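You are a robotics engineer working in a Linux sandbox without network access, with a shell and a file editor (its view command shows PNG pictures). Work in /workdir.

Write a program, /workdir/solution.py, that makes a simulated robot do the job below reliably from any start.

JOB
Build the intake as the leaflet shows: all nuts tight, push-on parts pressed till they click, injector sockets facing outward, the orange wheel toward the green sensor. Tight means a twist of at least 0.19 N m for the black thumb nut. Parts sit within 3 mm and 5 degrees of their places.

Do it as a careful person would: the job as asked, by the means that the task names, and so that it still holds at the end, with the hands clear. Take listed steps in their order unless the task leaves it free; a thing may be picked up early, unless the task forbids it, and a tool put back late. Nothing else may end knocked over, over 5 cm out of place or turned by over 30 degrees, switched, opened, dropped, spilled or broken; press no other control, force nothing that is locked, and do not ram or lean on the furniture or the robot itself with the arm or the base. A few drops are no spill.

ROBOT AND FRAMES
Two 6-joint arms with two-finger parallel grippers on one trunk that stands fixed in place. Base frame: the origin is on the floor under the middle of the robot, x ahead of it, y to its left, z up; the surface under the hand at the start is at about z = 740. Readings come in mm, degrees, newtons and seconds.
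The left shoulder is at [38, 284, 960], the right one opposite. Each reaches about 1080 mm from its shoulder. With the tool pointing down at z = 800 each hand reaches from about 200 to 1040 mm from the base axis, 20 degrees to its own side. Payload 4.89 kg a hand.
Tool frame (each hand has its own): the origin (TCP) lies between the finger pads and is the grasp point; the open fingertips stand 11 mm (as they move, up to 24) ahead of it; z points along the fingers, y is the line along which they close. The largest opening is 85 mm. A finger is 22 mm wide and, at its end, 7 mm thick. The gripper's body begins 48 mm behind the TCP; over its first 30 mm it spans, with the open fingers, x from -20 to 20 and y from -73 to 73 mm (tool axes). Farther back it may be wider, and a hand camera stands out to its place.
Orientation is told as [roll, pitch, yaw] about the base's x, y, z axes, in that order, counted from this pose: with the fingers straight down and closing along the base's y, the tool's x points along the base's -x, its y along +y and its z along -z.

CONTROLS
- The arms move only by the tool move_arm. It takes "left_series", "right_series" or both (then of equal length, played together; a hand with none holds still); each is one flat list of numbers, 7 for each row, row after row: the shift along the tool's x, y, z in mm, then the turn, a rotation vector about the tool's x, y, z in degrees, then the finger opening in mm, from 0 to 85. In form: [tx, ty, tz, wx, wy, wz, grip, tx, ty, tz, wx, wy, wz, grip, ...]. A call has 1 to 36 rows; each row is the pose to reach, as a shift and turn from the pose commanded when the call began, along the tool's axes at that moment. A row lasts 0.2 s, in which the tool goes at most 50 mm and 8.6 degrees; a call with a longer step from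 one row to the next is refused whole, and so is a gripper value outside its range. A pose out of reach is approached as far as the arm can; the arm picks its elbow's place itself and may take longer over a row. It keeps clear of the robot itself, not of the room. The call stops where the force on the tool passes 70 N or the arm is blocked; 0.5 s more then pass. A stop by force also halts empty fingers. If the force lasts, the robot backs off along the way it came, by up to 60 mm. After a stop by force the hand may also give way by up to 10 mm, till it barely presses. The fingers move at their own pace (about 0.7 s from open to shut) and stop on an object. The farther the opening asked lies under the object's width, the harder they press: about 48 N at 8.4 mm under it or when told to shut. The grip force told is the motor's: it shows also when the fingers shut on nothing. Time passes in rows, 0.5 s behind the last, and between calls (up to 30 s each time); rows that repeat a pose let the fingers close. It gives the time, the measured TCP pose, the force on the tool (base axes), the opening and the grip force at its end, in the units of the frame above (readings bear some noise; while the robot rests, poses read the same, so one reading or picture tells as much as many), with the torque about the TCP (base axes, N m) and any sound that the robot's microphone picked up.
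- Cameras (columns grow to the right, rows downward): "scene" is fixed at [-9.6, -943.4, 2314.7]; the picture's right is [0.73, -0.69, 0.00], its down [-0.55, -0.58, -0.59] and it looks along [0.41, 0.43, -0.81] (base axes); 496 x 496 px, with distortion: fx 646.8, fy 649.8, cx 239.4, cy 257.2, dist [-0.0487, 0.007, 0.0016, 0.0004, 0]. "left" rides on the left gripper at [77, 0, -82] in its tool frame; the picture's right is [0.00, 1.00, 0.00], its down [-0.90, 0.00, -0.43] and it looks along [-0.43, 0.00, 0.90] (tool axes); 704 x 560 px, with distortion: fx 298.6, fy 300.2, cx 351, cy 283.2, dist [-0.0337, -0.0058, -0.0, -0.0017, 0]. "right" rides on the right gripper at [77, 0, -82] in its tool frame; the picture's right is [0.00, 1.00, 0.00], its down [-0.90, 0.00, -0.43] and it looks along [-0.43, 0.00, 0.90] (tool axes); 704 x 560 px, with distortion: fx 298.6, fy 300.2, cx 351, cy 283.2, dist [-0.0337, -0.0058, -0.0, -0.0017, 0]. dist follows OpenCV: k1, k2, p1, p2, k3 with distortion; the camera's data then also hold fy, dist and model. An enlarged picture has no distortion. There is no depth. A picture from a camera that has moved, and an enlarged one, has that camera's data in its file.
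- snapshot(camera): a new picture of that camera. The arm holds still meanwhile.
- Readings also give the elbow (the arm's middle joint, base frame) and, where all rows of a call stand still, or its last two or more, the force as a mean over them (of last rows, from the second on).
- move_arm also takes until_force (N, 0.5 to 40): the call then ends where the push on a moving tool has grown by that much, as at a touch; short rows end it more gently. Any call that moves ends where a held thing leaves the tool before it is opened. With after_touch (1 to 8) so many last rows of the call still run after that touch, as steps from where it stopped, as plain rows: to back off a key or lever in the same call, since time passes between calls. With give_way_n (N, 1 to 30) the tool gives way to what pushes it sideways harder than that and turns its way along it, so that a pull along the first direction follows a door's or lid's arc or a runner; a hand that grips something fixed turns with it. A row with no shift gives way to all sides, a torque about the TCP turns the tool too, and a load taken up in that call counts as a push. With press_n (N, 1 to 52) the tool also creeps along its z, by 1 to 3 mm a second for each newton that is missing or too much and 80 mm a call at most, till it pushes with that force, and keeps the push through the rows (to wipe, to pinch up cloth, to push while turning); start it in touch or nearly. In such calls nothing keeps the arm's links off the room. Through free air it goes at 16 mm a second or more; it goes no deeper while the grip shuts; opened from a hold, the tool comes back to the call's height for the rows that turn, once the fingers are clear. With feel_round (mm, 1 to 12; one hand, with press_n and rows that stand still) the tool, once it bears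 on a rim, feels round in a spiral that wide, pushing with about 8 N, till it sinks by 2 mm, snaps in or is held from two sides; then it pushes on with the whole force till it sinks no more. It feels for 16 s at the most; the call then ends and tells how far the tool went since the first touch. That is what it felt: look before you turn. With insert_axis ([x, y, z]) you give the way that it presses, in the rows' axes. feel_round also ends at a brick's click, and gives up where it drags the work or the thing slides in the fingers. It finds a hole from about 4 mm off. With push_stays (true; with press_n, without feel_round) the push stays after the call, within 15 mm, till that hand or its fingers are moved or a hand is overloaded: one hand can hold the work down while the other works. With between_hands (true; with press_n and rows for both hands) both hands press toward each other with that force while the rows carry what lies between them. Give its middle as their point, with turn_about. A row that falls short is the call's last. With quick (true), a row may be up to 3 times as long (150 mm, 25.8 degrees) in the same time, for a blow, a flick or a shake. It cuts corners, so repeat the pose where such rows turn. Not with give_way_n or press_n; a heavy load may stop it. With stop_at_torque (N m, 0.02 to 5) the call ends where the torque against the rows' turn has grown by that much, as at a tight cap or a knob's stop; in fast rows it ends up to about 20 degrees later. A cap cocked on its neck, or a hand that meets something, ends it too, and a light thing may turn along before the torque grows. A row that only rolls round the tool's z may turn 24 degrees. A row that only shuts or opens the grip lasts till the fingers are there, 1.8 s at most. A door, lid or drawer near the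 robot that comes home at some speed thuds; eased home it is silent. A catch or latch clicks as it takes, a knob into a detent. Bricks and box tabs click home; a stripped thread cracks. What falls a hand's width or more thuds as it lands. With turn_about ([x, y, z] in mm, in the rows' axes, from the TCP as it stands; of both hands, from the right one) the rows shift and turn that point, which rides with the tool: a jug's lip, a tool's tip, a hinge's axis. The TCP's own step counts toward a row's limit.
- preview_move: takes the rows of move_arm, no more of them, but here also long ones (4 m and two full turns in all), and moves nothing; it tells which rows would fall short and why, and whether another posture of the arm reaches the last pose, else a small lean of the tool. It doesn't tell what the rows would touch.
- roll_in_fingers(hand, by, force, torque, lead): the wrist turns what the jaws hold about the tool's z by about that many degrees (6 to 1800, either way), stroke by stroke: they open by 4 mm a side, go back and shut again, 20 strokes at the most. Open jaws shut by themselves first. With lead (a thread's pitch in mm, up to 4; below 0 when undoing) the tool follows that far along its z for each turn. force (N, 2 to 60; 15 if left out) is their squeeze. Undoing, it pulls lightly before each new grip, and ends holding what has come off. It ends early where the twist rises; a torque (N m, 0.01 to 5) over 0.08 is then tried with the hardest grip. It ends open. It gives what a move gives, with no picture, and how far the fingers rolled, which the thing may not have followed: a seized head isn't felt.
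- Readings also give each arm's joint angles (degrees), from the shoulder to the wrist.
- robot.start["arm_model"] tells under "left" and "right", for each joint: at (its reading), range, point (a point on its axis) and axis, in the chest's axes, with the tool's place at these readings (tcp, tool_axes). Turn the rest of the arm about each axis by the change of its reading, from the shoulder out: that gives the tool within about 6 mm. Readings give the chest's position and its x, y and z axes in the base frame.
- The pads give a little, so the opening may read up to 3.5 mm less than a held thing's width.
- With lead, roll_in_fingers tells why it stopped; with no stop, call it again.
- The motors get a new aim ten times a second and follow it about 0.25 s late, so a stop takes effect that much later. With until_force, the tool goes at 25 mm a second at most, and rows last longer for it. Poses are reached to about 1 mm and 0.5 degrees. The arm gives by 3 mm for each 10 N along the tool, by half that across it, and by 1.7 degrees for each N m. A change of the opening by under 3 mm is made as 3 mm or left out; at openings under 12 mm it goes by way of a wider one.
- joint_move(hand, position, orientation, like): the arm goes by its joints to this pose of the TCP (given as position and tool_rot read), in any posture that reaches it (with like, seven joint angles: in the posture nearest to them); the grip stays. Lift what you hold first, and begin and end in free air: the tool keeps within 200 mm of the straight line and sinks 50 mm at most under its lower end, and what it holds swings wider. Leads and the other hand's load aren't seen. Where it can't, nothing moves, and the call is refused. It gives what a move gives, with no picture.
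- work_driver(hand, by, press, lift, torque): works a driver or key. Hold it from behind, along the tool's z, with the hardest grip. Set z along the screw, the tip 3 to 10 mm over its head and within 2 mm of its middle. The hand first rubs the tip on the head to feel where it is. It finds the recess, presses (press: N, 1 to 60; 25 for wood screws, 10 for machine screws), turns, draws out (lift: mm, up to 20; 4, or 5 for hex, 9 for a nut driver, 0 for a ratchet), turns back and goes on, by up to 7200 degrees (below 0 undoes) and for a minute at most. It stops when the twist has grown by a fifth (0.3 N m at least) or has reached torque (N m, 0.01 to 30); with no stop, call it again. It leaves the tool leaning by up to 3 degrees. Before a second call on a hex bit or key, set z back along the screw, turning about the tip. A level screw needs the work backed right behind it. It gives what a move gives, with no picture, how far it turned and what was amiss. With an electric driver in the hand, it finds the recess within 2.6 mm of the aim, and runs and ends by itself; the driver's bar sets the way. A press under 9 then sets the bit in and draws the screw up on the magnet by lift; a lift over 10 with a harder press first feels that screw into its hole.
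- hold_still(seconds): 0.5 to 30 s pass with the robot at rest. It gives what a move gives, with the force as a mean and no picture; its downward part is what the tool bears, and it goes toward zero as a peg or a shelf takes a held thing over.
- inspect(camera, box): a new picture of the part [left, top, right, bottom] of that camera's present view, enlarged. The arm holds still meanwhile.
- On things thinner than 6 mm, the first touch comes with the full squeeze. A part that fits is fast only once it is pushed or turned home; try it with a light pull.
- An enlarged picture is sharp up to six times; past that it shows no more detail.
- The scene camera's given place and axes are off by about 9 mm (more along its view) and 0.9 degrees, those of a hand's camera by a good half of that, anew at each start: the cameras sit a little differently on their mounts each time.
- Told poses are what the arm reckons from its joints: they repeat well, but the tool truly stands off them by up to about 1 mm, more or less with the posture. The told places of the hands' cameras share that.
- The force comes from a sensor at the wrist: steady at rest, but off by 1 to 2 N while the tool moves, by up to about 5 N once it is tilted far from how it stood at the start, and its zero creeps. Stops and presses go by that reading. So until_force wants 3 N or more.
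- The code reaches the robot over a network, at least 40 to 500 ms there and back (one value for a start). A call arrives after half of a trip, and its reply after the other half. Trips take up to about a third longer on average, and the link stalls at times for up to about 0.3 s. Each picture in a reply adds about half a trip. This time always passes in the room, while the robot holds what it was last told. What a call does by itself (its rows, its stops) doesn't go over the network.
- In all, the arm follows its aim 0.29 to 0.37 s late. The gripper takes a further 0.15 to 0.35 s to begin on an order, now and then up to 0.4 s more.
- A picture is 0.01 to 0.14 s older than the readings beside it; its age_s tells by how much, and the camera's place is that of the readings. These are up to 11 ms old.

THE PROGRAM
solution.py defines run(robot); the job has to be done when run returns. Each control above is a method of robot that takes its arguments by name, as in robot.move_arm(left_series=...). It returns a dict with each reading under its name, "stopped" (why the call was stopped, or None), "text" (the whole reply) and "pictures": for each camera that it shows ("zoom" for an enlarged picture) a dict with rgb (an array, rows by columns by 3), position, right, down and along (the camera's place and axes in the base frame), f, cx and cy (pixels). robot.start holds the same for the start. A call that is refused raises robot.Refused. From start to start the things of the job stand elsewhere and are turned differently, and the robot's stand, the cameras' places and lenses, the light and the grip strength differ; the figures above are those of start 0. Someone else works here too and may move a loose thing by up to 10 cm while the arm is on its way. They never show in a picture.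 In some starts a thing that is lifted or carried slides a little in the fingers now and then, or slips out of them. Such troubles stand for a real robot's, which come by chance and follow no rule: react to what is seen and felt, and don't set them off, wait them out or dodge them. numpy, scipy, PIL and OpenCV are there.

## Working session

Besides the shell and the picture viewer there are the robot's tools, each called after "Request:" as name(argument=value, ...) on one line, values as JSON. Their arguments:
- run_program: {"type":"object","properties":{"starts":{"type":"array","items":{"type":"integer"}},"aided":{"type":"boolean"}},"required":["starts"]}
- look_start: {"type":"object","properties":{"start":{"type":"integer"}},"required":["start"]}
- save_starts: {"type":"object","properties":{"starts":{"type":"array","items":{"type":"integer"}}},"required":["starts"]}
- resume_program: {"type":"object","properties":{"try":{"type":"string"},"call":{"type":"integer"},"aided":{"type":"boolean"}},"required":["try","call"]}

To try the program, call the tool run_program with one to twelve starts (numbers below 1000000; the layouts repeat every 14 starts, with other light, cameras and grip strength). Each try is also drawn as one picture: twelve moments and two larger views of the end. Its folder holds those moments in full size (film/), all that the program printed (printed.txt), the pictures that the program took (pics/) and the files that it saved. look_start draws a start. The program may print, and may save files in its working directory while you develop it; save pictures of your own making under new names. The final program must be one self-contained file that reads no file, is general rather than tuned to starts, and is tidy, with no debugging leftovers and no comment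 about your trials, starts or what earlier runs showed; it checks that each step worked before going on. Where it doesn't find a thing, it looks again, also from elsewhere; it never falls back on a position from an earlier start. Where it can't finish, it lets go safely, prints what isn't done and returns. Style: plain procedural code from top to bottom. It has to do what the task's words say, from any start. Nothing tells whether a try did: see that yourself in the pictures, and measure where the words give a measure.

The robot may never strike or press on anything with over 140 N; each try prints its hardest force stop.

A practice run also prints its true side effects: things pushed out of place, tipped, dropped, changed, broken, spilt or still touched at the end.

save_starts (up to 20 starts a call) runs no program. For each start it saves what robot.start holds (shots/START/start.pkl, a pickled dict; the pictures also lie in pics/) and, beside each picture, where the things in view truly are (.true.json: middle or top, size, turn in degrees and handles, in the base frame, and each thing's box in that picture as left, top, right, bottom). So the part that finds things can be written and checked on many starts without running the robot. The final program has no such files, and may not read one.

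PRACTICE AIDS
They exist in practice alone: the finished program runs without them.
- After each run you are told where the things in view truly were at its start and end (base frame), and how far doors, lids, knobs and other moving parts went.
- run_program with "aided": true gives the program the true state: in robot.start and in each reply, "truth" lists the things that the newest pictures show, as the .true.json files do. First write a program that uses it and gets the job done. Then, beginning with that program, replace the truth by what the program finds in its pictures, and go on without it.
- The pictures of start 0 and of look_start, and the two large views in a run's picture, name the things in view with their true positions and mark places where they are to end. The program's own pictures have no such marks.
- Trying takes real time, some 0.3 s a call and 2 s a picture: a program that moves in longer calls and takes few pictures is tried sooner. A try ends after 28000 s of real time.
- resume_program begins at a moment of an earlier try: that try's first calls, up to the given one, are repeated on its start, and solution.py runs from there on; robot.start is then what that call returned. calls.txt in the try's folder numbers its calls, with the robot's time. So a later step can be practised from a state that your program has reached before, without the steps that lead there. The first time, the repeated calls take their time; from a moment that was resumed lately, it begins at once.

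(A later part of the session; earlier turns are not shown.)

```bash
cd /workdir; ls -la . dev src runs; cat src/10_geometry.py; cat src/20_shapes.py
```

```text
.:
total 52
drwxr-xr-x  9 agent agent 4096 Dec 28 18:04 .
drwxr-xr-x 22 root  root  4096 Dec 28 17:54 ..
drwxr-xr-x  2 agent agent 4096 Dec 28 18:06 dev
-rw-r--r--  1 agent agent  552 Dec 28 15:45 mont.py
drwxr-xr-x  2 agent agent 4096 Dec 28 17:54 pics
drwxr-xr-x 14 agent agent 4096 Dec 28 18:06 runs
drwxr-xr-x 20 agent agent 4096 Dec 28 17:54 shots
-rw-r--r--  1 agent agent 5413 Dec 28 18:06 solution.py
drwxr-xr-x  2 agent agent 4096 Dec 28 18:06 src
drwxr-xr-x  3 agent agent 4096 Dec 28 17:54 start0
drwxr-xr-x  2 agent agent 4096 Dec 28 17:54 v

dev:
total 60
drwxr-xr-x 2 agent agent 4096 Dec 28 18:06 .
drwxr-xr-x 9 agent agent 4096 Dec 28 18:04 ..
-rw-r--r-- 1 agent agent  960 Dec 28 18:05 Ts.pkl
-rw-r--r-- 1 agent agent 2033 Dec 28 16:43 ba.py
-rw-r--r-- 1 agent agent  863 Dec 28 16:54 ba2.py
-rw-r--r-- 1 agent agent 4574 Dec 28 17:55 base0.py
-rw-r--r-- 1 agent agent 2205 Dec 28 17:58 cal3.py
-rw-r--r-- 1 agent agent 8911 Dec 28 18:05 dims.py
-rw-r--r-- 1 agent agent  995 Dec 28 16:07 e1.py
-rw-r--r-- 1 agent agent 2746 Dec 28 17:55 e2.py
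-rw-r--r-- 1 agent agent  839 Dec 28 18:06 e3.py
-rw-r--r-- 1 agent agent 1775 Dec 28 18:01 meas.py

runs:
total 56
drwxr-xr-x 14 agent agent 4096 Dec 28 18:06 .
drwxr-xr-x  9 agent agent 4096 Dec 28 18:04 ..
drwxr-xr-x  3 agent agent 4096 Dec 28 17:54 002_start0
drwxr-xr-x  2 agent agent 4096 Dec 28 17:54 003_start0
drwxr-xr-x  2 agent agent 4096 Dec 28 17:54 005_start0
drwxr-xr-x  2 agent agent 4096 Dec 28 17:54 006_start0
drwxr-xr-x  4 agent agent 4096 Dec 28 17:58 007_start0
drwxr-xr-x  4 agent agent 4096 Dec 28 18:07 008_start1
drwxr-xr-x  4 agent agent 4096 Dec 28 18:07 008_start2
drwxr-xr-x  4 agent agent 4096 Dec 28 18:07 008_start3
drwxr-xr-x  4 agent agent 4096 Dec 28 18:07 008_start4
drwxr-xr-x  4 agent agent 4096 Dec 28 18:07 008_start5
drwxr-xr-x  4 agent agent 4096 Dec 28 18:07 008_start6
drwxr-xr-x  4 agent agent 4096 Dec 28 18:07 008_start7

src:
total 24
drwxr-xr-x 2 agent agent 4096 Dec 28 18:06 .
drwxr-xr-x 9 agent agent 4096 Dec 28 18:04 ..
-rw-r--r-- 1 agent agent 6653 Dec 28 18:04 10_geometry.py
-rw-r--r-- 1 agent agent 4247 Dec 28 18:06 20_shapes.py
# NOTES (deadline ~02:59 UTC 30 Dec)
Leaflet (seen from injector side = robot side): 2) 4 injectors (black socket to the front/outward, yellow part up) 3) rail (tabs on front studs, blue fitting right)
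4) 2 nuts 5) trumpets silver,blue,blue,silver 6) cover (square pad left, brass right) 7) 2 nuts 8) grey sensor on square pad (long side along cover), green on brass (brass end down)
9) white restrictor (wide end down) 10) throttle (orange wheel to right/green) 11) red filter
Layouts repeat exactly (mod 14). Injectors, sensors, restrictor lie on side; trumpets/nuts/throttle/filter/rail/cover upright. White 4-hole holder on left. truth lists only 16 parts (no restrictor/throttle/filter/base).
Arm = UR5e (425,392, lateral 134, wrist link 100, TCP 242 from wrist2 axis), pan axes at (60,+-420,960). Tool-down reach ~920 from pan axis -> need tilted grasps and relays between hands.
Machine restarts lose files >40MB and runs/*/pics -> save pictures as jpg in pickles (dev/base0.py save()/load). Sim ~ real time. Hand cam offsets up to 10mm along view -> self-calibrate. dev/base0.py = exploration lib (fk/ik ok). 
# ---------------------------------------------------------------- geometry

X, Y, Z = np.eye(3)
inv = np.linalg.inv
norm = np.linalg.norm


def unit(v):
    v = np.asarray(v, float)
    return v / np.maximum(norm(v, axis=-1, keepdims=True), 1e-9)


def rot(degrees):
    """Rotation matrix of a rotation vector in degrees."""
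    return cv2.Rodrigues(np.radians(np.asarray(degrees, float)))[0]


def rotvec(R):
    return np.degrees(Rotation.from_matrix(R[:3, :3]).as_rotvec())


def pose(p=(0, 0, 0), R=None):
    T = np.eye(4)
    T[:3, 3] = p
    if R is not None:
        T[:3, :3] = R
    return T


def turn(degrees):
    return pose(R=rot(degrees))


def shifted(T, by):
    return pose(T[:3, 3] + by, T[:3, :3])


def apply(T, points):
    return np.asarray(points, float) @ T[:3, :3].T + T[:3, 3]


def angle(a, b):
    return np.degrees(np.arccos(np.clip(unit(a) @ unit(b), -1, 1)))


def heading(v):
    return np.degrees(np.arctan2(v[1], v[0]))


def aligning(a, b):
    """The smallest rotation that takes direction a to direction b."""
    return rot(unit(np.cross(a, b)) * angle(a, b))


def outline(half_x, half_y, corner):
    """Corners of a rounded rectangle, a circle if all three measures are equal."""
    if corner == 0:
        return np.array([[1, 1], [-1, 1], [-1, -1], [1, -1]]) * [half_x, half_y]
    if half_x == half_y == corner:
        a = np.radians(np.arange(0, 360, 10))
        return corner * np.c_[np.cos(a), np.sin(a)]
    a = np.radians(np.arange(4)[:, None] * 90 + np.linspace(0, 90, 7)).ravel()
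    centres = np.repeat(outline(half_x - corner, half_y - corner, 0), 7, axis=0)
    return centres + corner * np.c_[np.cos(a), np.sin(a)]


def solid(colour, low, high, z0, z1, at):
    """A convex piece between two outlines at the heights z0 and z1 of the frame `at`."""
    a, b = outline(*low), outline(*high)
    a, b = apply(at, np.c_[a, np.full(len(a), z0)]), apply(at, np.c_[b, np.full(len(b), z1)])
    normals = np.vstack([unit(np.cross(np.roll(a, -1, 0) - a, b - a)), -at[:3, 2], at[:3, 2]])
    offsets = (normals * np.vstack([a, a[0], b[0]])).sum(1)
    centre = (a + b).mean(0) / 2
    return dict(colour=colour, rings=(a, b), normals=normals, offsets=offsets, centre=centre,
                radius=norm(np.vstack([a, b]) - centre, axis=1).max())


def block(colour, xs, ys, zs, corner=0, taper=0):
    half = np.array([xs[1] - xs[0], ys[1] - ys[0]]) / 2
    at = pose([np.mean(xs), np.mean(ys), 0])
    return [solid(colour, (*half, corner), (*(half - taper), corner), *zs, at)]


def lathe(colour, profile, at=(0, 0, 0), axis=Z):
    """The pieces of a turned shape, from its (height, radius) profile."""
    frame = pose(at, aligning(Z, axis))
    return [solid(colour, (r0,) * 3, (r1,) * 3, z0, z1, frame)
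            for (z0, r0), (z1, r1) in zip(profile, profile[1:]) if z1 > z0]


def ring(colour, radius, at, facing=1):
    """A hole or a painted disc on a face that looks up (1) or down (-1)."""
    return [dict(colour=colour, hole=np.c_[outline(radius, radius, radius), np.zeros(36)] + at,
                 at=np.array(at, float), size=radius, normal=Z * facing)]


def edge_samples(pieces, step):
    """Points on all edges: place, direction and the normals of the two faces that meet there."""
    rows = []
    for piece in pieces:
        if 'hole' in piece:
            a = piece['hole'][::1 if piece['size'] > 3 * step else 2]
            n = np.tile(piece['normal'], (len(a), 1))
            rows.append(np.stack([a, unit(np.roll(a, -1, 0) - np.roll(a, 1, 0)), n, n], 1))
            continue
        (a, b), n = piece['rings'], piece['normals']
        sides = n[:-2]
        for start, end, n1, n2 in ((a, np.roll(a, -1, 0), sides, sides * 0 + n[-2]),
                                   (b, np.roll(b, -1, 0), sides, sides * 0 + n[-1]),
                                   (a, b, sides, np.roll(sides, 1, 0))):
            steps = norm(end - start, axis=1) / step
            marks = np.cumsum(steps) if end is not b else np.cumsum(np.ceil(steps))
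            s = np.arange(0.5, marks[-1])
            i = np.searchsorted(marks, s)
            t = (marks[i] - s) / np.diff(marks, prepend=0)[i]
            rows.append(np.stack([end[i] + (start - end)[i] * t[:, None], unit(end - start)[i], n1[i], n2[i]], 1))
    return np.concatenate(rows)


def depth_in(pieces, points):
    """How far each point lies inside the pieces; below zero outside."""
    return np.max([(p['offsets'] - points @ p['normals'].T).min(1) for p in pieces], axis=0)


def surface_samples(pieces, step):
    """Points spread over the outer surface, with their normals and colours."""
    solids = [p for p in pieces if 'rings' in p]
    random = np.random.default_rng(0)
    points, normals, colours = [], [], []
    for piece in solids:
        a, b = piece['rings']
        a2, b2, count = np.roll(a, -1, 0), np.roll(b, -1, 0), len(a)
        triangles = np.concatenate([np.stack(t, 1) for t in (
            (a, a2, b), (a2, b2, b), (a, a2, a * 0 + a.mean(0)), (b, b2, b * 0 + b.mean(0)))])
        faces = np.r_[np.arange(count), np.arange(count), [count] * count, [count + 1] * count]
        area = np.cumsum(norm(np.cross(*(triangles[:, 1:] - triangles[:, :1]).swapaxes(0, 1)), axis=1)) / 2
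        i = np.searchsorted(area, np.arange(0.5 * step ** 2, area[-1], step ** 2))
        points.append((random.dirichlet([1, 1, 1], len(i))[:, :, None] * triangles[i]).sum(1))
        normals.append(piece['normals'][faces[i]])
        colours += [piece['colour']] * len(i)
    points, normals, colours = np.vstack(points), np.vstack(normals), np.array(colours, dtype=object)
    for piece in pieces:
        if 'hole' in piece:
            offset = points - piece['at']
            colours[(abs(offset[:, 2]) < 0.1) & (norm(offset, axis=1) < piece['size'])] = piece['colour']
    outer = depth_in(solids, points + 0.2 * normals) < 0
    return points[outer], normals[outer], colours[outer]


def hidden(solids, points, eye):
    """Which of the points the solids hide from the eye."""
    result = np.zeros(len(points), bool)
    rays = eye - points
    directions = unit(rays)
    for piece in solids:
        offset = piece['centre'] - points
        along = np.maximum((offset * directions).sum(1), 0)
        i = np.flatnonzero(~result & ((offset ** 2).sum(1) - along ** 2 < piece['radius'] ** 2))
        if len(i):
            room = piece['offsets'] - 0.15 - points[i] @ piece['normals'].T
            rate = rays[i] @ piece['normals'].T + 1e-9
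            t = room / rate
            result[i] = np.where(rate < 0, t, 0).max(1).clip(0) < np.where(rate > 0, t, 1).min(1).clip(None, 1)
    return result
# ---------------------------------------------------------------- the kit
# Each part's frame lies in the middle of its underside, turned as it is when fitted.
# The base's x points from the injector bosses to the tray, its y to the left.

ROW = (96, 32, -32, -96)
BOSS_X = -78
RAIL_STUDS = [(-106, 64), (-106, -64)]
COVER_STUDS = [(-16, 168), (-16, -168)]


def base_pieces():
    pieces = block('steel', (-121, 51.5), (-185, 185), (0, 10))
    pieces += block('slate', (-44, 44), (-138, 138), (42.5, 46.5), 17)
    for y in ROW:
        pieces += lathe('slate', [(10, 13), (26, 13)], (BOSS_X, y, 0)) + ring('dark', 6.2, (BOSS_X, y, 26))
        pieces += lathe('dark', [(10, 23.7), (16, 23.7), (16, 21.5), (42.5, 21.5)], (0, y, 0))
        pieces += ring('dark', 18.2, (0, y, 46.5))
    for s in (1, -1):
        pieces += block('slate', sorted((s * 40, s * 44)), (-121, 121), (46.5, 62))
        pieces += block('slate', (-27, 27), sorted((s * 134, s * 138)), (46.5, 62))
    for studs, top in ((RAIL_STUDS, 80.4), (COVER_STUDS, 62.2)):
        tip = top + (12.2 if studs is RAIL_STUDS else 10.3)
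        for x, y in studs:
            pieces += lathe('steel', [(10, 7), (top, 7), (top, 3), (tip - 2, 3), (tip, 1.8)], (x, y, 0))
    return pieces


def cover_pieces():
    pieces = block('dark', (-44, 44), (-134.5, 134.5), (0, 42), 19, 11)
    pieces += lathe('steel', [(42, 24), (48, 24), (48, 20), (56.5, 20), (58, 18.6)]) + ring('dark', 14.8, (0, 0, 58))
    pieces += block('steel', (-11, 11), (68, 96), (42, 45)) + lathe('steel', [(45, 3.4), (51, 3.4), (52, 2.4)], (0, 82, 0))
    pieces += lathe('brass', [(42, 10), (45, 10), (45, 4.9), (52, 4.9), (53, 3.9)], (0, -82, 0))
    for x, y in COVER_STUDS:
        pieces += block('steel', (x - 11, x + 11), sorted((y * 0.77, y * 178 / 168)), (0, 4)) + ring('dark', 3.4, (x, y, 4))
    return pieces


def rail_pieces():
    pieces = block('red', (-9.5, 9.5), (-110, 110), (9.7, 27))
    pieces += lathe('blue', [(-133, 4), (-129.5, 5.8), (-118, 5.8), (-118, 7.6), (116, 7.6)], (0, 0, 18), Y)
    for y in ROW:
        pieces += lathe('red', [(0, 9), (9.7, 9)], (0, y, 0))
    for _, y in RAIL_STUDS:
        pieces += block('red', (-38, -9), (y - 10, y + 10), (20.5, 27), 2) + ring('dark', 3.5, (-28, y, 27))
    return pieces


def trumpet_pieces(colour, top):
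    return (lathe(colour, [(0, 17.7), (8, 17.7), (8, 21), (11, 21), (11, 18), (top - 12, 18), (top - 4, 20.3),
                           (top - 2, 25), (top, 25)]) + ring(colour, 22, (0, 0, top)))


PIECES = {
    'base': base_pieces(),
    'cover': cover_pieces(),
    'rail': rail_pieces(),
    'holder': block('white', (-92, 92), (-20, 20), (0, 14))
    + [ring('slate', 6.8, (x, 0, 14))[0] for x in (-69, -23, 23, 69)],
    'injector': lathe('steel', [(0, 4.7), (1.3, 6), (10, 6)]) + lathe('slate', [(10, 8.5), (21, 8.5)])
    + lathe('yellow', [(21, 8.5), (38, 8.5), (40, 7)]) + lathe('slate', [(40, 5), (50.6, 5), (52, 3.7)])
    + block('dark', (-18.8, -6), (-6.3, 6.3), (26, 37)),
    'nut': lathe('dark', [(0, 7.2), (4.2, 7.2), (4.2, 11.6), (14.3, 11.6), (15, 11)]) + ring('dark', 4.1, (0, 0, 15))
    + ring('dark', 4.1, (0, 0, 0), -1),
    'blue trumpet': trumpet_pieces('blue', 54),
    'silver trumpet': trumpet_pieces('steel', 36),
    'green sensor': lathe('brass', [(0, 9.5), (9, 9.5)]) + lathe('green', [(9, 8.5), (24, 8.5), (26, 7)])
    + ring('dark', 4.5, (0, 0, 26)) + ring('dark', 5.2, (0, 0, 0), -1),
    'grey sensor': block('slate', (-10, 10), (-14, 14), (0, 17.3), 2) + block('dark', (-4.6, 4.6), (-5.6, 5.6), (17.3, 25))
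    + ring('dark', 3.8, (0, 0, 0), -1),
    'restrictor': lathe('white', [(0, 24.5), (13, 24.5), (17, 19.1), (39.4, 13.7), (44.2, 14.6), (49.1, 23.5), (53, 23.5),
                                  (53, 19.2), (61.4, 19.2), (62, 17.5)]) + ring('steel', 21.5, (0, 0, 0), -1)
    + ring('steel', 15.5, (0, 0, 62)),
    'throttle': lathe('steel', [(0, 24.3), (27, 24.3), (27, 19.8), (35, 19.8), (37, 18.5)]) + ring('brass', 15.3, (0, 0, 37))
    + lathe('orange', [(-33.8, 12.7), (-28.8, 12.7)], (0, 0, 19), Y),
    'filter': lathe('dark', [(0, 24.9), (11, 24.9), (11, 28.6), (15, 28.6)]) + lathe('maroon', [(15, 27.6), (51, 22.6)])
    + lathe('steel', [(51, 23.2), (54, 23.2)]),
}
```

```bash
cd /workdir; cat dev/base0.py; cat dev/e3.py; cat dev/cal3.py; cat dev/ba2.py; cat dev/dims.py
```

```text
import numpy as np, cv2, pickle, time
from scipy.spatial.transform import Rotation
R0=np.diag([-1.,1,-1])
def rot(v): return Rotation.from_rotvec(np.radians(np.asarray(v,float))).as_matrix()
def rotvec(R): return np.degrees(Rotation.from_matrix(R).as_rotvec())
def pose(p=(0,0,0),R=None):
    T=np.eye(4); T[:3,3]=p
    if R is not None: T[:3,:3]=R
    return T
inv=np.linalg.inv
def unit(v): v=np.asarray(v,float); return v/np.linalg.norm(v)
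def rpy(a): return Rotation.from_euler('xyz',a,degrees=True).as_matrix()@R0
def told(r,h): return pose(r[h+'_position'],rpy(r[h+'_tool_rot']))
SIDE={'left':1,'right':-1}
def fk(h,q):
    s=SIDE[h]; a=np.radians(q); A=np.array([60,420*s,960.])
    u=np.array([np.cos(a[0]),-s*np.sin(a[0]),0]); Z=np.array([0,0,1.]); v=np.cross(Z,u)
    D=lambda t:u*np.sin(t)+Z*np.cos(t)
    d=D(a[1]+a[2]-a[3]+np.pi/2)
    W=A+425*D(a[1])+392*D(a[1]+a[2])-s*134*v+100*d
    z=np.cross(v,d)*np.sin(a[4])-s*v*np.cos(a[4])
    x=-d*np.cos(a[5])+s*np.cross(z,d)*np.sin(a[5])
    return pose(W+242*z,np.column_stack([x,np.cross(z,x),z]))
def ik(h,T):
    s=SIDE[h]; z=T[:3,2]; W=T[:3,3]-242*z-np.array([60,420*s,960.])
    az=np.arctan2(W[1],W[0])+s*np.arcsin(134/np.hypot(W[0],W[1]))
    u=np.array([np.cos(az),np.sin(az),0]); v=np.array([-u[1],u[0],0])
    d=unit(np.cross(z,v)); P=W-100*d; a,b=P@u,P[2]
    c=(a*a+b*b-425**2-392**2)/(2*425*392)
    if abs(c)>1: return None
    q2=np.arccos(c); q1=np.arctan2(a,b)-np.arctan2(392*np.sin(q2),425+392*c)
    q3=q1+q2+np.arctan2(d[2],d@u)
    return np.degrees([-s*az,q1,q2,q3,np.arccos(-s*z@v),np.arctan2(s*T[:3,0]@np.cross(z,d),-T[:3,0]@d)])
S={}
def init(robot):
    S['robot']=robot; S['r']=robot.start
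    S['cmd']={h:told(robot.start,h) for h in SIDE}; S['grip']={h:85 if robot.start[h+'_grip_force']<5 else 0 for h in SIDE}; S['pics']=[]
def send(h,Ts,grip=None,**kw):
    if grip is not None: S['grip'][h]=grip
    for i in range(0,len(Ts),36):
        C=inv(S['cmd'][h]); rows=[]
        for T in Ts[i:i+36]:
            D=C@T; rows+=[*D[:3,3],*rotvec(D[:3,:3]),S['grip'][h]]
        r=S['robot'].move_arm(**{h+'_series':[float(x) for x in rows]},**kw); S['r']=r
        S['cmd'][h]=told(r,h) if (r['stopped'] or kw) else T
        if r['stopped']: print('STOP',r['stopped']); break
    return r
def line(A,B,mm=45,deg=8):
    w=rotvec(A[:3,:3].T@B[:3,:3]); n=int(max(1,np.ceil(np.linalg.norm(B[:3,3]-A[:3,3])/mm),np.ceil(np.linalg.norm(w)/deg)))
    return [pose(A[:3,3]+(B[:3,3]-A[:3,3])*k/n,A[:3,:3]@rot(w*k/n)) for k in range(1,n+1)]
def go(h,T,grip=None,mm=40,hold=1,**kw): return send(h,line(S['cmd'][h],T,mm)+[T]*hold,grip,**kw)
def goj(h,T,grip=None):
    a,b=ik(h,S['cmd'][h]),ik(h,T)
    if b is None or abs(b[5])>174: print('no ik',b); return None
    for n in range(1,200):
        Ts=[fk(h,a+(b-a)*k/n) for k in range(n+1)]
        if all(len(line(x,y,40,8))==1 for x,y in zip(Ts,Ts[1:])): break
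    return send(h,Ts[1:]+[T]*2,grip)
MOUNT=pose([76.6,0,-82],np.column_stack([[0,1,0],[-np.cos(np.radians(25.55)),0,-np.sin(np.radians(25.55))],[-np.sin(np.radians(25.55)),0,np.cos(np.radians(25.55))]]))
def snap(h,tag=''):
    r=S['robot'].snapshot(camera=h); p=dict(r['pictures'][h]); keep(p,h,tag,r); return p
def keep(p,h,tag,r):
    p.update(hand=h,tag=tag,tool={k:told(S['r'],k) for k in SIDE},cmd=dict(S['cmd']),width={k:S['r'][k+'_gripper_width'] for k in SIDE},q=S['r'][h+'_joint angles'],truth=r.get('truth')); S['pics'].append(p)
def zoom(h,P,rad,tag=''):
    c=inv(told(S['r'],h)@MOUNT)@[*P,1]; x,y=c[:2]/c[2]; k=1-0.0337*(x*x+y*y)
    u,v=351+298.6*x*k,283.2+300.2*y*k; b=max(47,300*rad/c[2]+10); a=b*704/560
    u=np.clip(u,a,704-a); v=np.clip(v,b,560-b)
    r=S['robot'].inspect(camera=h,box=[int(u-a),int(v-b),int(u+a),int(v+b)]); p=dict(r['pictures']['zoom']); keep(p,h,tag,r); return p
def view(P,dist,yaw,pitch):
    R=rpy([0,pitch,yaw]); d=R@MOUNT[:3,:3]@unit([0,-0.15,1])
    return pose(np.array(P)-dist*d-R@MOUNT[:3,3],R)
def save(): pickle.dump([dict(p,rgb=cv2.imencode('.jpg',p['rgb'],[cv2.IMWRITE_JPEG_QUALITY,95,cv2.IMWRITE_JPEG_SAMPLING_FACTOR,cv2.IMWRITE_JPEG_SAMPLING_FACTOR_444])[1]) for p in S['pics']],open('pics.pkl','wb'))
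def load(f): return [dict(p,rgb=cv2.imdecode(p['rgb'],1)) for p in pickle.load(open(f,'rb'))]
def brief(r,h):
    print(r['clock'],np.round(r[h+'_position'],1),r[h+'_tool_rot'],'F',r[h+'_contact_force'],'M',r[h+'_moment'],'w',r[h+'_gripper_width'],r[h+'_grip_force'],{k:v for k,v in r.items() if not k.startswith(('left_','right_','chest','left j','right j')) and k not in('text','clock','truth','pictures') and v is not None})
def run(robot):
    init(robot)
    for h in SIDE: keep(dict(robot.start['pictures'][h]),h,'start',robot.start)
    for h,o in (('left','right'),('right','left')):
        s=SIDE[h]
        goj(o,pose([450,560*SIDE[o],1080],R0))
        for x,y,z,yaw in [(520,130,1020,0),(780,130,1050,0),(800,480,1050,0),(520,480,1020,0),(620,400,900,100),(640,400,900,0),(620,400,900,-100)]:
            T=pose([x,y*s,z],rpy([0,0,yaw*s])); goj(h,T); send(h,[T]*2); snap(h,'survey')
            if z<1000: zoom(h,[x,y*s,740],130,'spinz')
        for g in (85,20):
            T=pose([620,400*s,900],rpy([0,0,-100*s])); r=send(h,[T]*8,g); brief(r,h)
            r=robot.inspect(camera=h,box=[194,260,508,510]); keep(dict(r['pictures']['zoom']),h,'fing',r)
        for k in range(3): brief(robot.hold_still(seconds=1),h)
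        S['grip'][h]=85
    save()
exec(open('/workdir/dev/ba2.py').read())
def ground(p,x,uv):
    o,d=rays(p,uv,x); z=740+(x[11] if len(x)>11 else 0); return o+d*((z-o[2])/d[:,2])[:,None]
def plane_calib(P,c,x,n=6,rad=200,s=.5,half=24):
    for it,srch in enumerate((24,6)):
        O=[]
        for p in P:
            T=camT(p)@pose(x[:3],rot(x[3:6]))
            X,Y=np.meshgrid(np.arange(c[0]-rad,c[0]+rad,s),np.arange(c[1]-rad,c[1]+rad,s),indexing='ij'); G=np.stack([X,Y,X*0+740],-1)
            uv=proj(p,T,G).astype('f4')
            im=cv2.remap(p['rgb'],uv,None,cv2.INTER_CUBIC).astype('f4')
            ok=(im[...,0]>1.2*im[...,2])&(im[...,1]>1.1*im[...,2])&(im[...,1]>60)&(im[...,2]>.35*im[...,0])
            ok=cv2.erode(ok.astype('u1'),np.ones((2*half+17,)*2,'u1'))
            g=np.log(im.sum(2)+10); g=cv2.GaussianBlur(g,(0,0),1)-cv2.GaussianBlur(g,(0,0),4)
            O.append((g,ok,T,G))
        M=[]
        for i in range(len(P)):
            for j in range(i):
                a,b=O[i],O[j]; m=[]
                N=len(a[0]); e=half+srch
                for r in range(e,N-e-1,20):
                    for q in range(e,N-e-1,20):
                        if not(a[1][r,q] and b[1][r,q]): continue
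                        sc=cv2.matchTemplate(b[0][r-e:r+e+1,q-e:q+e+1],a[0][r-half:r+half+1,q-half:q+half+1],cv2.TM_CCOEFF_NORMED)
                        u,v=np.unravel_index(sc.argmax(),sc.shape)
                        if sc[u,v]<.4 or min(u,v)==0 or max(u,v)==2*srch: continue
                        du=.5*(sc[u-1,v]-sc[u+1,v])/(sc[u-1,v]-2*sc[u,v]+sc[u+1,v]); dv=.5*(sc[u,v-1]-sc[u,v+1])/(sc[u,v-1]-2*sc[u,v]+sc[u,v+1])
                        m.append([a[3][r,q],a[3][r,q]+s*np.array([u+du-srch,v+dv-srch,0])])
                if m: m=np.array(m); M.append((i,j,proj(P[i],a[2],m[:,0]),proj(P[j],b[2],m[:,1])))
        f=lambda x:np.concatenate([(ground(P[i],x,a)-ground(P[j],x,b))[:,:2].ravel() for i,j,a,b in M])
        for sc in (2,.3): x=least_squares(f,x[:6],loss='cauchy',f_scale=sc).x
        print(len(f(x))//2,np.round(x,3),np.median(abs(f(x))))
        if it and n>6:
            y=least_squares(f,np.r_[x,np.zeros(5)],loss='cauchy',f_scale=.3).x; print(np.round(y,3),np.median(abs(f(y))))
    return x
__name__='x'
exec(open('/workdir/dev/ba.py').read())
def proj(p,T,P):
    c=(P-T[:3,3])@T[:3,:3]; z=np.maximum(c[...,2],1e-3); x=c[...,0]/z;y=c[...,1]/z
    if 'dist' in p:
        k1,k2,p1,p2,_=p['dist']; r=np.minimum(x*x+y*y,4); k=1+k1*r+k2*r*r
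        x,y=x*k+2*p1*x*y+p2*(r+2*x*x),y*k+p1*(r+2*y*y)+2*p2*x*y
    return np.stack([p['f']*x+p['cx'],p.get('fy',p['f'])*y+p['cy']],-1)
def ortho(p,T,x0=400,x1=1100,y0=-750,y1=600,s=1.):
    X,Y=np.meshgrid(np.arange(x0,x1,s),np.arange(y0,y1,s),indexing='ij'); G=np.stack([X,Y,X*0+740],-1)
    uv=proj(p,T,G).astype('f4')
    m=np.full(p['rgb'].shape[:2],255,np.uint8); m[335:]=0; m[335:485,275:430]=255
    return cv2.remap(p['rgb'],uv,None,cv2.INTER_CUBIC),cv2.remap(m,uv,None,cv2.INTER_NEAREST),G
def hp(im):
    g=np.log(im.astype('f4').sum(2)+10); return cv2.GaussianBlur(g,(0,0),1)-cv2.GaussianBlur(g,(0,0),5)
exec(open('/workdir/dev/meas.py').read())
exec(open('/workdir/src/10_geometry.py').read())
import sys
ROW=(96,32,-32,-96)
SRC={
'base':"""block('steel',({-121},{51}),(-{185:a},{185:a}),(0,{10}))+sum((lathe('slate',[(10,{13:b}),({26:c},{13:b})],({-78:d},y,0))+ring('dark',{6.3:e},({-78:d},y,{26:c}))
 +lathe('dark',[(10,{23:r1}),({16:z1},{23:r1}),({16:z1},{21:r2}),({44:g},{21:r2})],(0,y,0))+ring('dark',{18:f},(0,y,{48:h})) for y in ROW),[])
 +block('slate',(-{44:i},{44:i}),(-{139:j},{139:j}),({44:g},{48:h}),{18:k})
 +block('slate',(-{44:i},-{40:l}),(-121,121),({48:h},{62:m}))+block('slate',({40:l},{44:i}),(-121,121),({48:h},{62:m}))
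 +block('slate',(-26,26),(-{139:j},-{135:n}),({48:h},{62:m}))+block('slate',(-26,26),({135:n},{139:j}),({48:h},{62:m}))
 +sum((lathe('steel',[(10,{6.5:o}),({80:p},{6.5:o}),({80:p},3),({92:q}-2,3),({92:q},1.8)],({-106:r},s*{64:s},0))+lathe('steel',[(10,{7:t}),({62:u},{7:t}),({62:u},3),({72:v}-2,3),({72:v},1.8)],({-17:w},s*{168:x},0)) for s in (1,-1)),[])""",
'cover':"""block('dark',(-{44:a},{44:a}),(-{138:b},{138:b}),(0,{42:c}),{20},{12})+lathe('steel',[({42:c},{24:d}),({48:e},{24:d}),({48:e},{19.5:f}),({56.5},{19.5:f}),({58:g},{18})])+ring('dark',{15.5},(0,0,{58:g}))
 +block('steel',(-{11:h},{11:h}),({82:i}-{14:j},{82:i}+{14:j}),({42:c},{44:k}))+lathe('steel',[({44:k},{3.3:l}),({52:m}-1,{3.3:l}),({52:m},{3.3:l}-1)],(0,{82:i},0))
 +lathe('brass',[({42:c},{10:n}),({44:k},{10:n}),({44:k},{4.5:o}),({52:p}-1,{4.5:o}),({52:p},{4.5:o}-1)],(0,{-82},0))
 +block('steel',({-17:q}-{11:r},{-17:q}+{11:r}),(-{178:s},{178:s}),(0,{3:t}))+ring('steel',{3.4:u},({-17:q},{168:v},{3:t}))+ring('steel',{3.4:u},({-17:q},-{168:v},{3:t}))""",
'rail':"""block('red',(-{9.5:a},{9.5:a}),(-{109.5:b},{109.5:b}),({9.5:c},{27:h}))+sum((lathe('red',[(0,{9:d}),({9.5:c},{9:d})],(0,y,0)) for y in ROW),[])
 +sum((block('red',({-38:e},-9),(y-{10.5:f},y+{10.5:f}),({20:g},{27:h}),2)+ring('red',{3.4:i},({-28:j},y,{27:h})) for y in (64,-64)),[])
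 +lathe('blue',[({-133},{4}),({-129},{5.5:k}),({-117.5:l},{5.5:k}),({-117.5:l},{7.5:m}),({115},{7.5:m})],(0,0,{17.5}),Y)""",
'inj':"""lathe('steel',[(0,{4.5}),({1.5},{6:a}),({10:b},{6:a})])+lathe('slate',[({10:b},{8.5:c}),({22:d},{8.5:c})])+lathe('yellow',[({22:d},{8.5:c}),({38.5},{8.5:c}),({40:e},{7})])+lathe('slate',[({40:e},{5:f}),({50.5},{5:f}),({52},{4})])
 +block('dark',({-19},-7),(-{6.5:g},{6.5:g}),({26},{37}))""",
'nut':"""lathe('dark',[(0,{7:a}),({3:b},{7:a}),({3:b},{11.3:c}),({14.2},{11.3:c}),({15:d},{10.4})])+ring('dark',{4.2},(0,0,{15:d}))""",
'green':"""lathe('brass',[(0,{9.5:a}),({9:b},{9.5:a})])+lathe('green',[({9:b},{8.5:c}),({24.5},{8.5:c}),({26:d},{6.5})])+ring('dark',{4.2},(0,0,{26:d}))""",
'grey':"""block('slate',(-{10:a},{10:a}),(-{14:b},{14:b}),(0,{18:c}),2)+block('dark',(-{5:d},{5:d}),(-{5:e},{5:e}),({18:c},{25}))+ring('dark',{3.7},(0,0,0),-1)""",
'restr':"""lathe('white',[(0,{24.5:a}),({14},{24.5:a}),({17},{19.5}),({40},{14.5}),({44},{15}),({50},{23.5:b}),({54:c},{23.5:b}),({54:c},{19:d}),({62.5},{19:d}),({64},{17.5})])+ring('white',{21},(0,0,0),-1)""",
'throt':"""lathe('steel',[(0,{24:a}),({27:b},{24:a}),({27:b},{19.5:c}),({35.5},{19.5:c}),({37:d},{18})])+ring('brass',{15.5},(0,0,{37:d}))+lathe('orange',[({-34},{12.5:e}),({-29},{12.5:e})],(0,0,{20}),Y)""",
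'filter':"""lathe('dark',[(0,{24:a}),({10:b},{24:a}),({10:b},{28:c}),({14:d},{28:c})])+lathe('red',[({14:d},{27}),({51:e},{22})])+lathe('steel',[({51:e},{22.5:f}),({54},{22.5:f})])""",
'blue':"""lathe('blue',[(0,{17.5:a}),({8:b},{17.5:a}),({8:b},{20.5:c}),({11:d},{20.5:c}),({11:d},{18:e}),({42},{18:e}),({49},{20.5}),({52:f},{25:g}),({54:h},{25:g})])+ring('blue',{22.5},(0,0,{54:h}))""",
'silver':"""lathe('steel',[(0,{17.5:a}),({8:b},{17.5:a}),({8:b},{20.5:c}),({11:d},{20.5:c}),({11:d},{18:e}),({24},{18:e}),({31},{20.5}),({34:f},{25:g}),({36:h},{25:g})])+ring('steel',{22.5},(0,0,{36:h}))""",
'holder':"""block('white',(-{90:a},{90:a}),(-{20:b},{20:b}),(0,{12:c}))+sum((ring('slate',{6.3:d},(k*{44:e},0,{12:c})) for k in (-1.5,-.5,.5,1.5)),[])""",
}
import re
def parse(s):
    names={};x=[]
    def f(m):
        k=m.group(2) or len(x)
        if k not in names: names[k]=len(x); x.append(float(m.group(1)))
        return 'x[%d]'%names[k]
    return '('+re.sub(r'\{(-?[\d.]+)(?::(\w+))?\}',f,s)+')',np.array(x)
def lying(c,top,h,roll=0): 
    R=rot(Z*top)@rot(Y*90)@rot(Z*roll); return pose(np.array(c)-R@[0,0,h],R)
INIT={'base':(pose([808.5,-169.5,740]),('base','baseR','baseL')),'cover':(pose([572,-169,740],rot(Z*3.7)),('cover','coverR','coverC','coverL')),
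'rail':(pose([738.1,57.9,740],rot(Z*-96)),('rail','railA','railB')),'inj':(lying([627.8,196.2,748.5],161,26,-90),('inj',)),'nut':(pose([600,318,740]),('nut',)),
'green':(lying([736,-658,749],163,13),('green',)),'grey':(lying([588,-404,750],-119,12.5),('grey',)),'restr':(lying([830,-473,764],-24,32),('restr',)),
'throt':(pose([839.3,-381.3,740],rot(Z*50)),('throt',)),'filter':(pose([879,-568,740]),('filter',)),'blue':(pose([785,-599,740]),('blue',)),'silver':(pose([592,-531,740]),('silver',)),'holder':(pose([769,174.9,740]),('holder',))}
FING=sum((block('dark',(-13,13),sorted((s*41,s*58)),(-30,13))+block('dark',(-20,20),sorted((s*10,s*75)),(-80,-28)) for s in (1,-1)),[])+block('dark',(-40,40),(-45,45),(-120,-48))
def vis(pcs,E,T,p):
    eye=apply(inv(T),p['T'][:3,3]); d=unit(eye-E[:,0]); a=(d*E[:,2]).sum(1); b=(d*E[:,3]).sum(1); sharp=(E[:,2]*E[:,3]).sum(1); 
    i=np.flatnonzero((a*b<0)|((a>0)&(b>0)&((sharp<.8)|(sharp>.99999))))
    i=i[~hidden([q for q in pcs if 'rings' in q],E[i,0],eye)]
    Tt=inv(camT(p)@inv(MOUNT)); i=i[~hidden(FING,apply(Tt@T,E[i,0]),apply(Tt,p['T'][:3,3]))]
    uv=proj(p,p['T'],apply(T,E[i,0])); return i[(uv>8).all(1)&(uv<[696,552]).all(1)]
def search(p,P,Tn,mm):
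    uv=proj(p,p['T'],P); t=unit(proj(p,p['T'],P+.1*Tn)-uv); n=t[:,::-1]*[1,-1]; k=p['f']/((P-p['T'][:3,3])@p['T'][:3,2]); r=max(3,int(mm*np.median(k)))
    s=np.arange(-r-1,r+1.1,.5); im=p.setdefault('g',cv2.GaussianBlur(np.sqrt(p['rgb'].astype('f4')),(0,0),.8))
    pr=sum(cv2.remap(im,(uv[:,None]+s[:,None]*n[:,None]+o*t[:,None]).astype('f4'),None,cv2.INTER_LINEAR) for o in(-2,0,2))/3
    g=norm(pr[:,2:]-pr[:,:-2],axis=2); s=s[1:-1]; pk=(g[:,1:-1]>=g[:,2:])&(g[:,1:-1]>g[:,:-2])
    sc=pk*np.minimum(g[:,1:-1],.5)*np.exp(-(s[1:-1]/r)**2*1.5); j=sc.argmax(1)+1; I=np.arange(len(P))
    d=s[j]+.25*(g[I,j-1]-g[I,j+1])/(g[I,j-1]-2*g[I,j]+g[I,j+1]-1e-9)
    return uv+n*d[:,None],n/k[:,None],np.clip(g[I,j]/.4,0,1)*(sc.max(1)>.08)
def fitdims(name):
    code,x0=parse(SRC[name]); code=compile(code,'m','eval'); T,tags=INIT[name]; V=[dict(p) for p in A if p['tag'] in tags]; x=x0.copy(); step=3.01 if name in('base','cover','rail','holder') else 1.01
    onz=name not in('inj','green','grey','restr')
    for it,mm in enumerate((5,4,3,2,1.5,1.5,1,1,.7,.5)):
        pcs=eval(code,globals()|{'x':x}); E=edge_samples(pcs,step); nx=len(x); D=np.zeros((len(E),3,nx))
        if it>3:
            for k in range(nx):
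                y=x.copy(); y[k]+=1e-6; E2=edge_samples(eval(code,globals()|{'x':y}),step)
                if len(E2)==len(E): D[:,:,k]=np.clip((E2[:,0]-E[:,0])/1e-6,-3,3)
        N=6+nx+2*len(V); H=np.zeros((N,N)); b=np.zeros(N); allr=[]
        for vi,p in enumerate(V):
            i=vis(pcs,E,T,p)
            if len(i)<5: continue
            P=apply(T,E[i,0]); tgt,n,w=search(p,P,E[i,1]@T[:3,:3].T,mm); uv=proj(p,p['T'],P); r=((tgt-uv)*n).sum(1)
            g=np.stack([((proj(p,p['T'],P+.01*e)-uv)*n).sum(1)/.01 for e in np.eye(3)],1)
            J=np.zeros((len(i),N)); J[:,:3]=g; J[:,3:6]=np.cross(P-T[:3,3],g)*np.pi/180; J[:,6:6+nx]=np.einsum('ia,iak->ik',g@T[:3,:3],D[i])
            if it>2: J[:,6+nx+2*vi:8+nx+2*vi]=n*(p['f']/norm(T[:3,3]-p['T'][:3,3]))
            w=w/(1+(r/(mm*.4))**2); H+=J.T@(J*w[:,None]); b+=J.T@(w*r); allr+=list(abs(r[w>.1])); p['uv']=uv; p['r']=r;p['w']=w
        H+=np.diag(np.r_[.1,.1,.1,[100 if onz else .1]*2,.1,[1]*nx,[10]*(2*len(V))]); b[6:6+nx]+=.3*(x0-x); d=np.linalg.solve(H,b)
        T=pose(T[:3,3]+d[:3],rot(d[3:6])@T[:3,:3]); x+=d[6:6+nx]
        for vi,p in enumerate(V): o=d[6+nx+2*vi:8+nx+2*vi]*p['f']/norm(T[:3,3]-p['T'][:3,3]); p['cx']+=o[0];p['cy']+=o[1]
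    print(name,np.round(T[:3,3],1),np.round(T[:3,2],3),round(heading(T[:3,0]),1),'med %.2f'%np.median(allr)); print('  ',' '.join('%g>%.1f'%(a,b) for a,b in zip(x0,x)))
    ims=[]
    for p in V:
        if 'uv' not in p: continue
        im=(255*(p['rgb'][:560,:,::-1]/255.)**.7).astype('u1').copy()
        for (u,v),r,w in zip(p['uv'],p['r'],p['w']): cv2.circle(im,(int(u*16),int(v*16)),20,(0,255,0) if w>.15 and abs(r)<.3 else (0,0,255),-1,cv2.LINE_AA,4)
        ims.append(cv2.resize(im,(470,374),interpolation=cv2.INTER_AREA))
    return T,ims
if len(sys.argv)>1:
    out=[];Ts={}
    for n in sys.argv[1:]:
        Ts[n],ims=fitdims(n); out+=[ims[0],ims[2]] if len(sys.argv)>3 else ims
    sheet(out,4); pickle.dump(Ts,open('dev/Ts.pkl','wb'))
```

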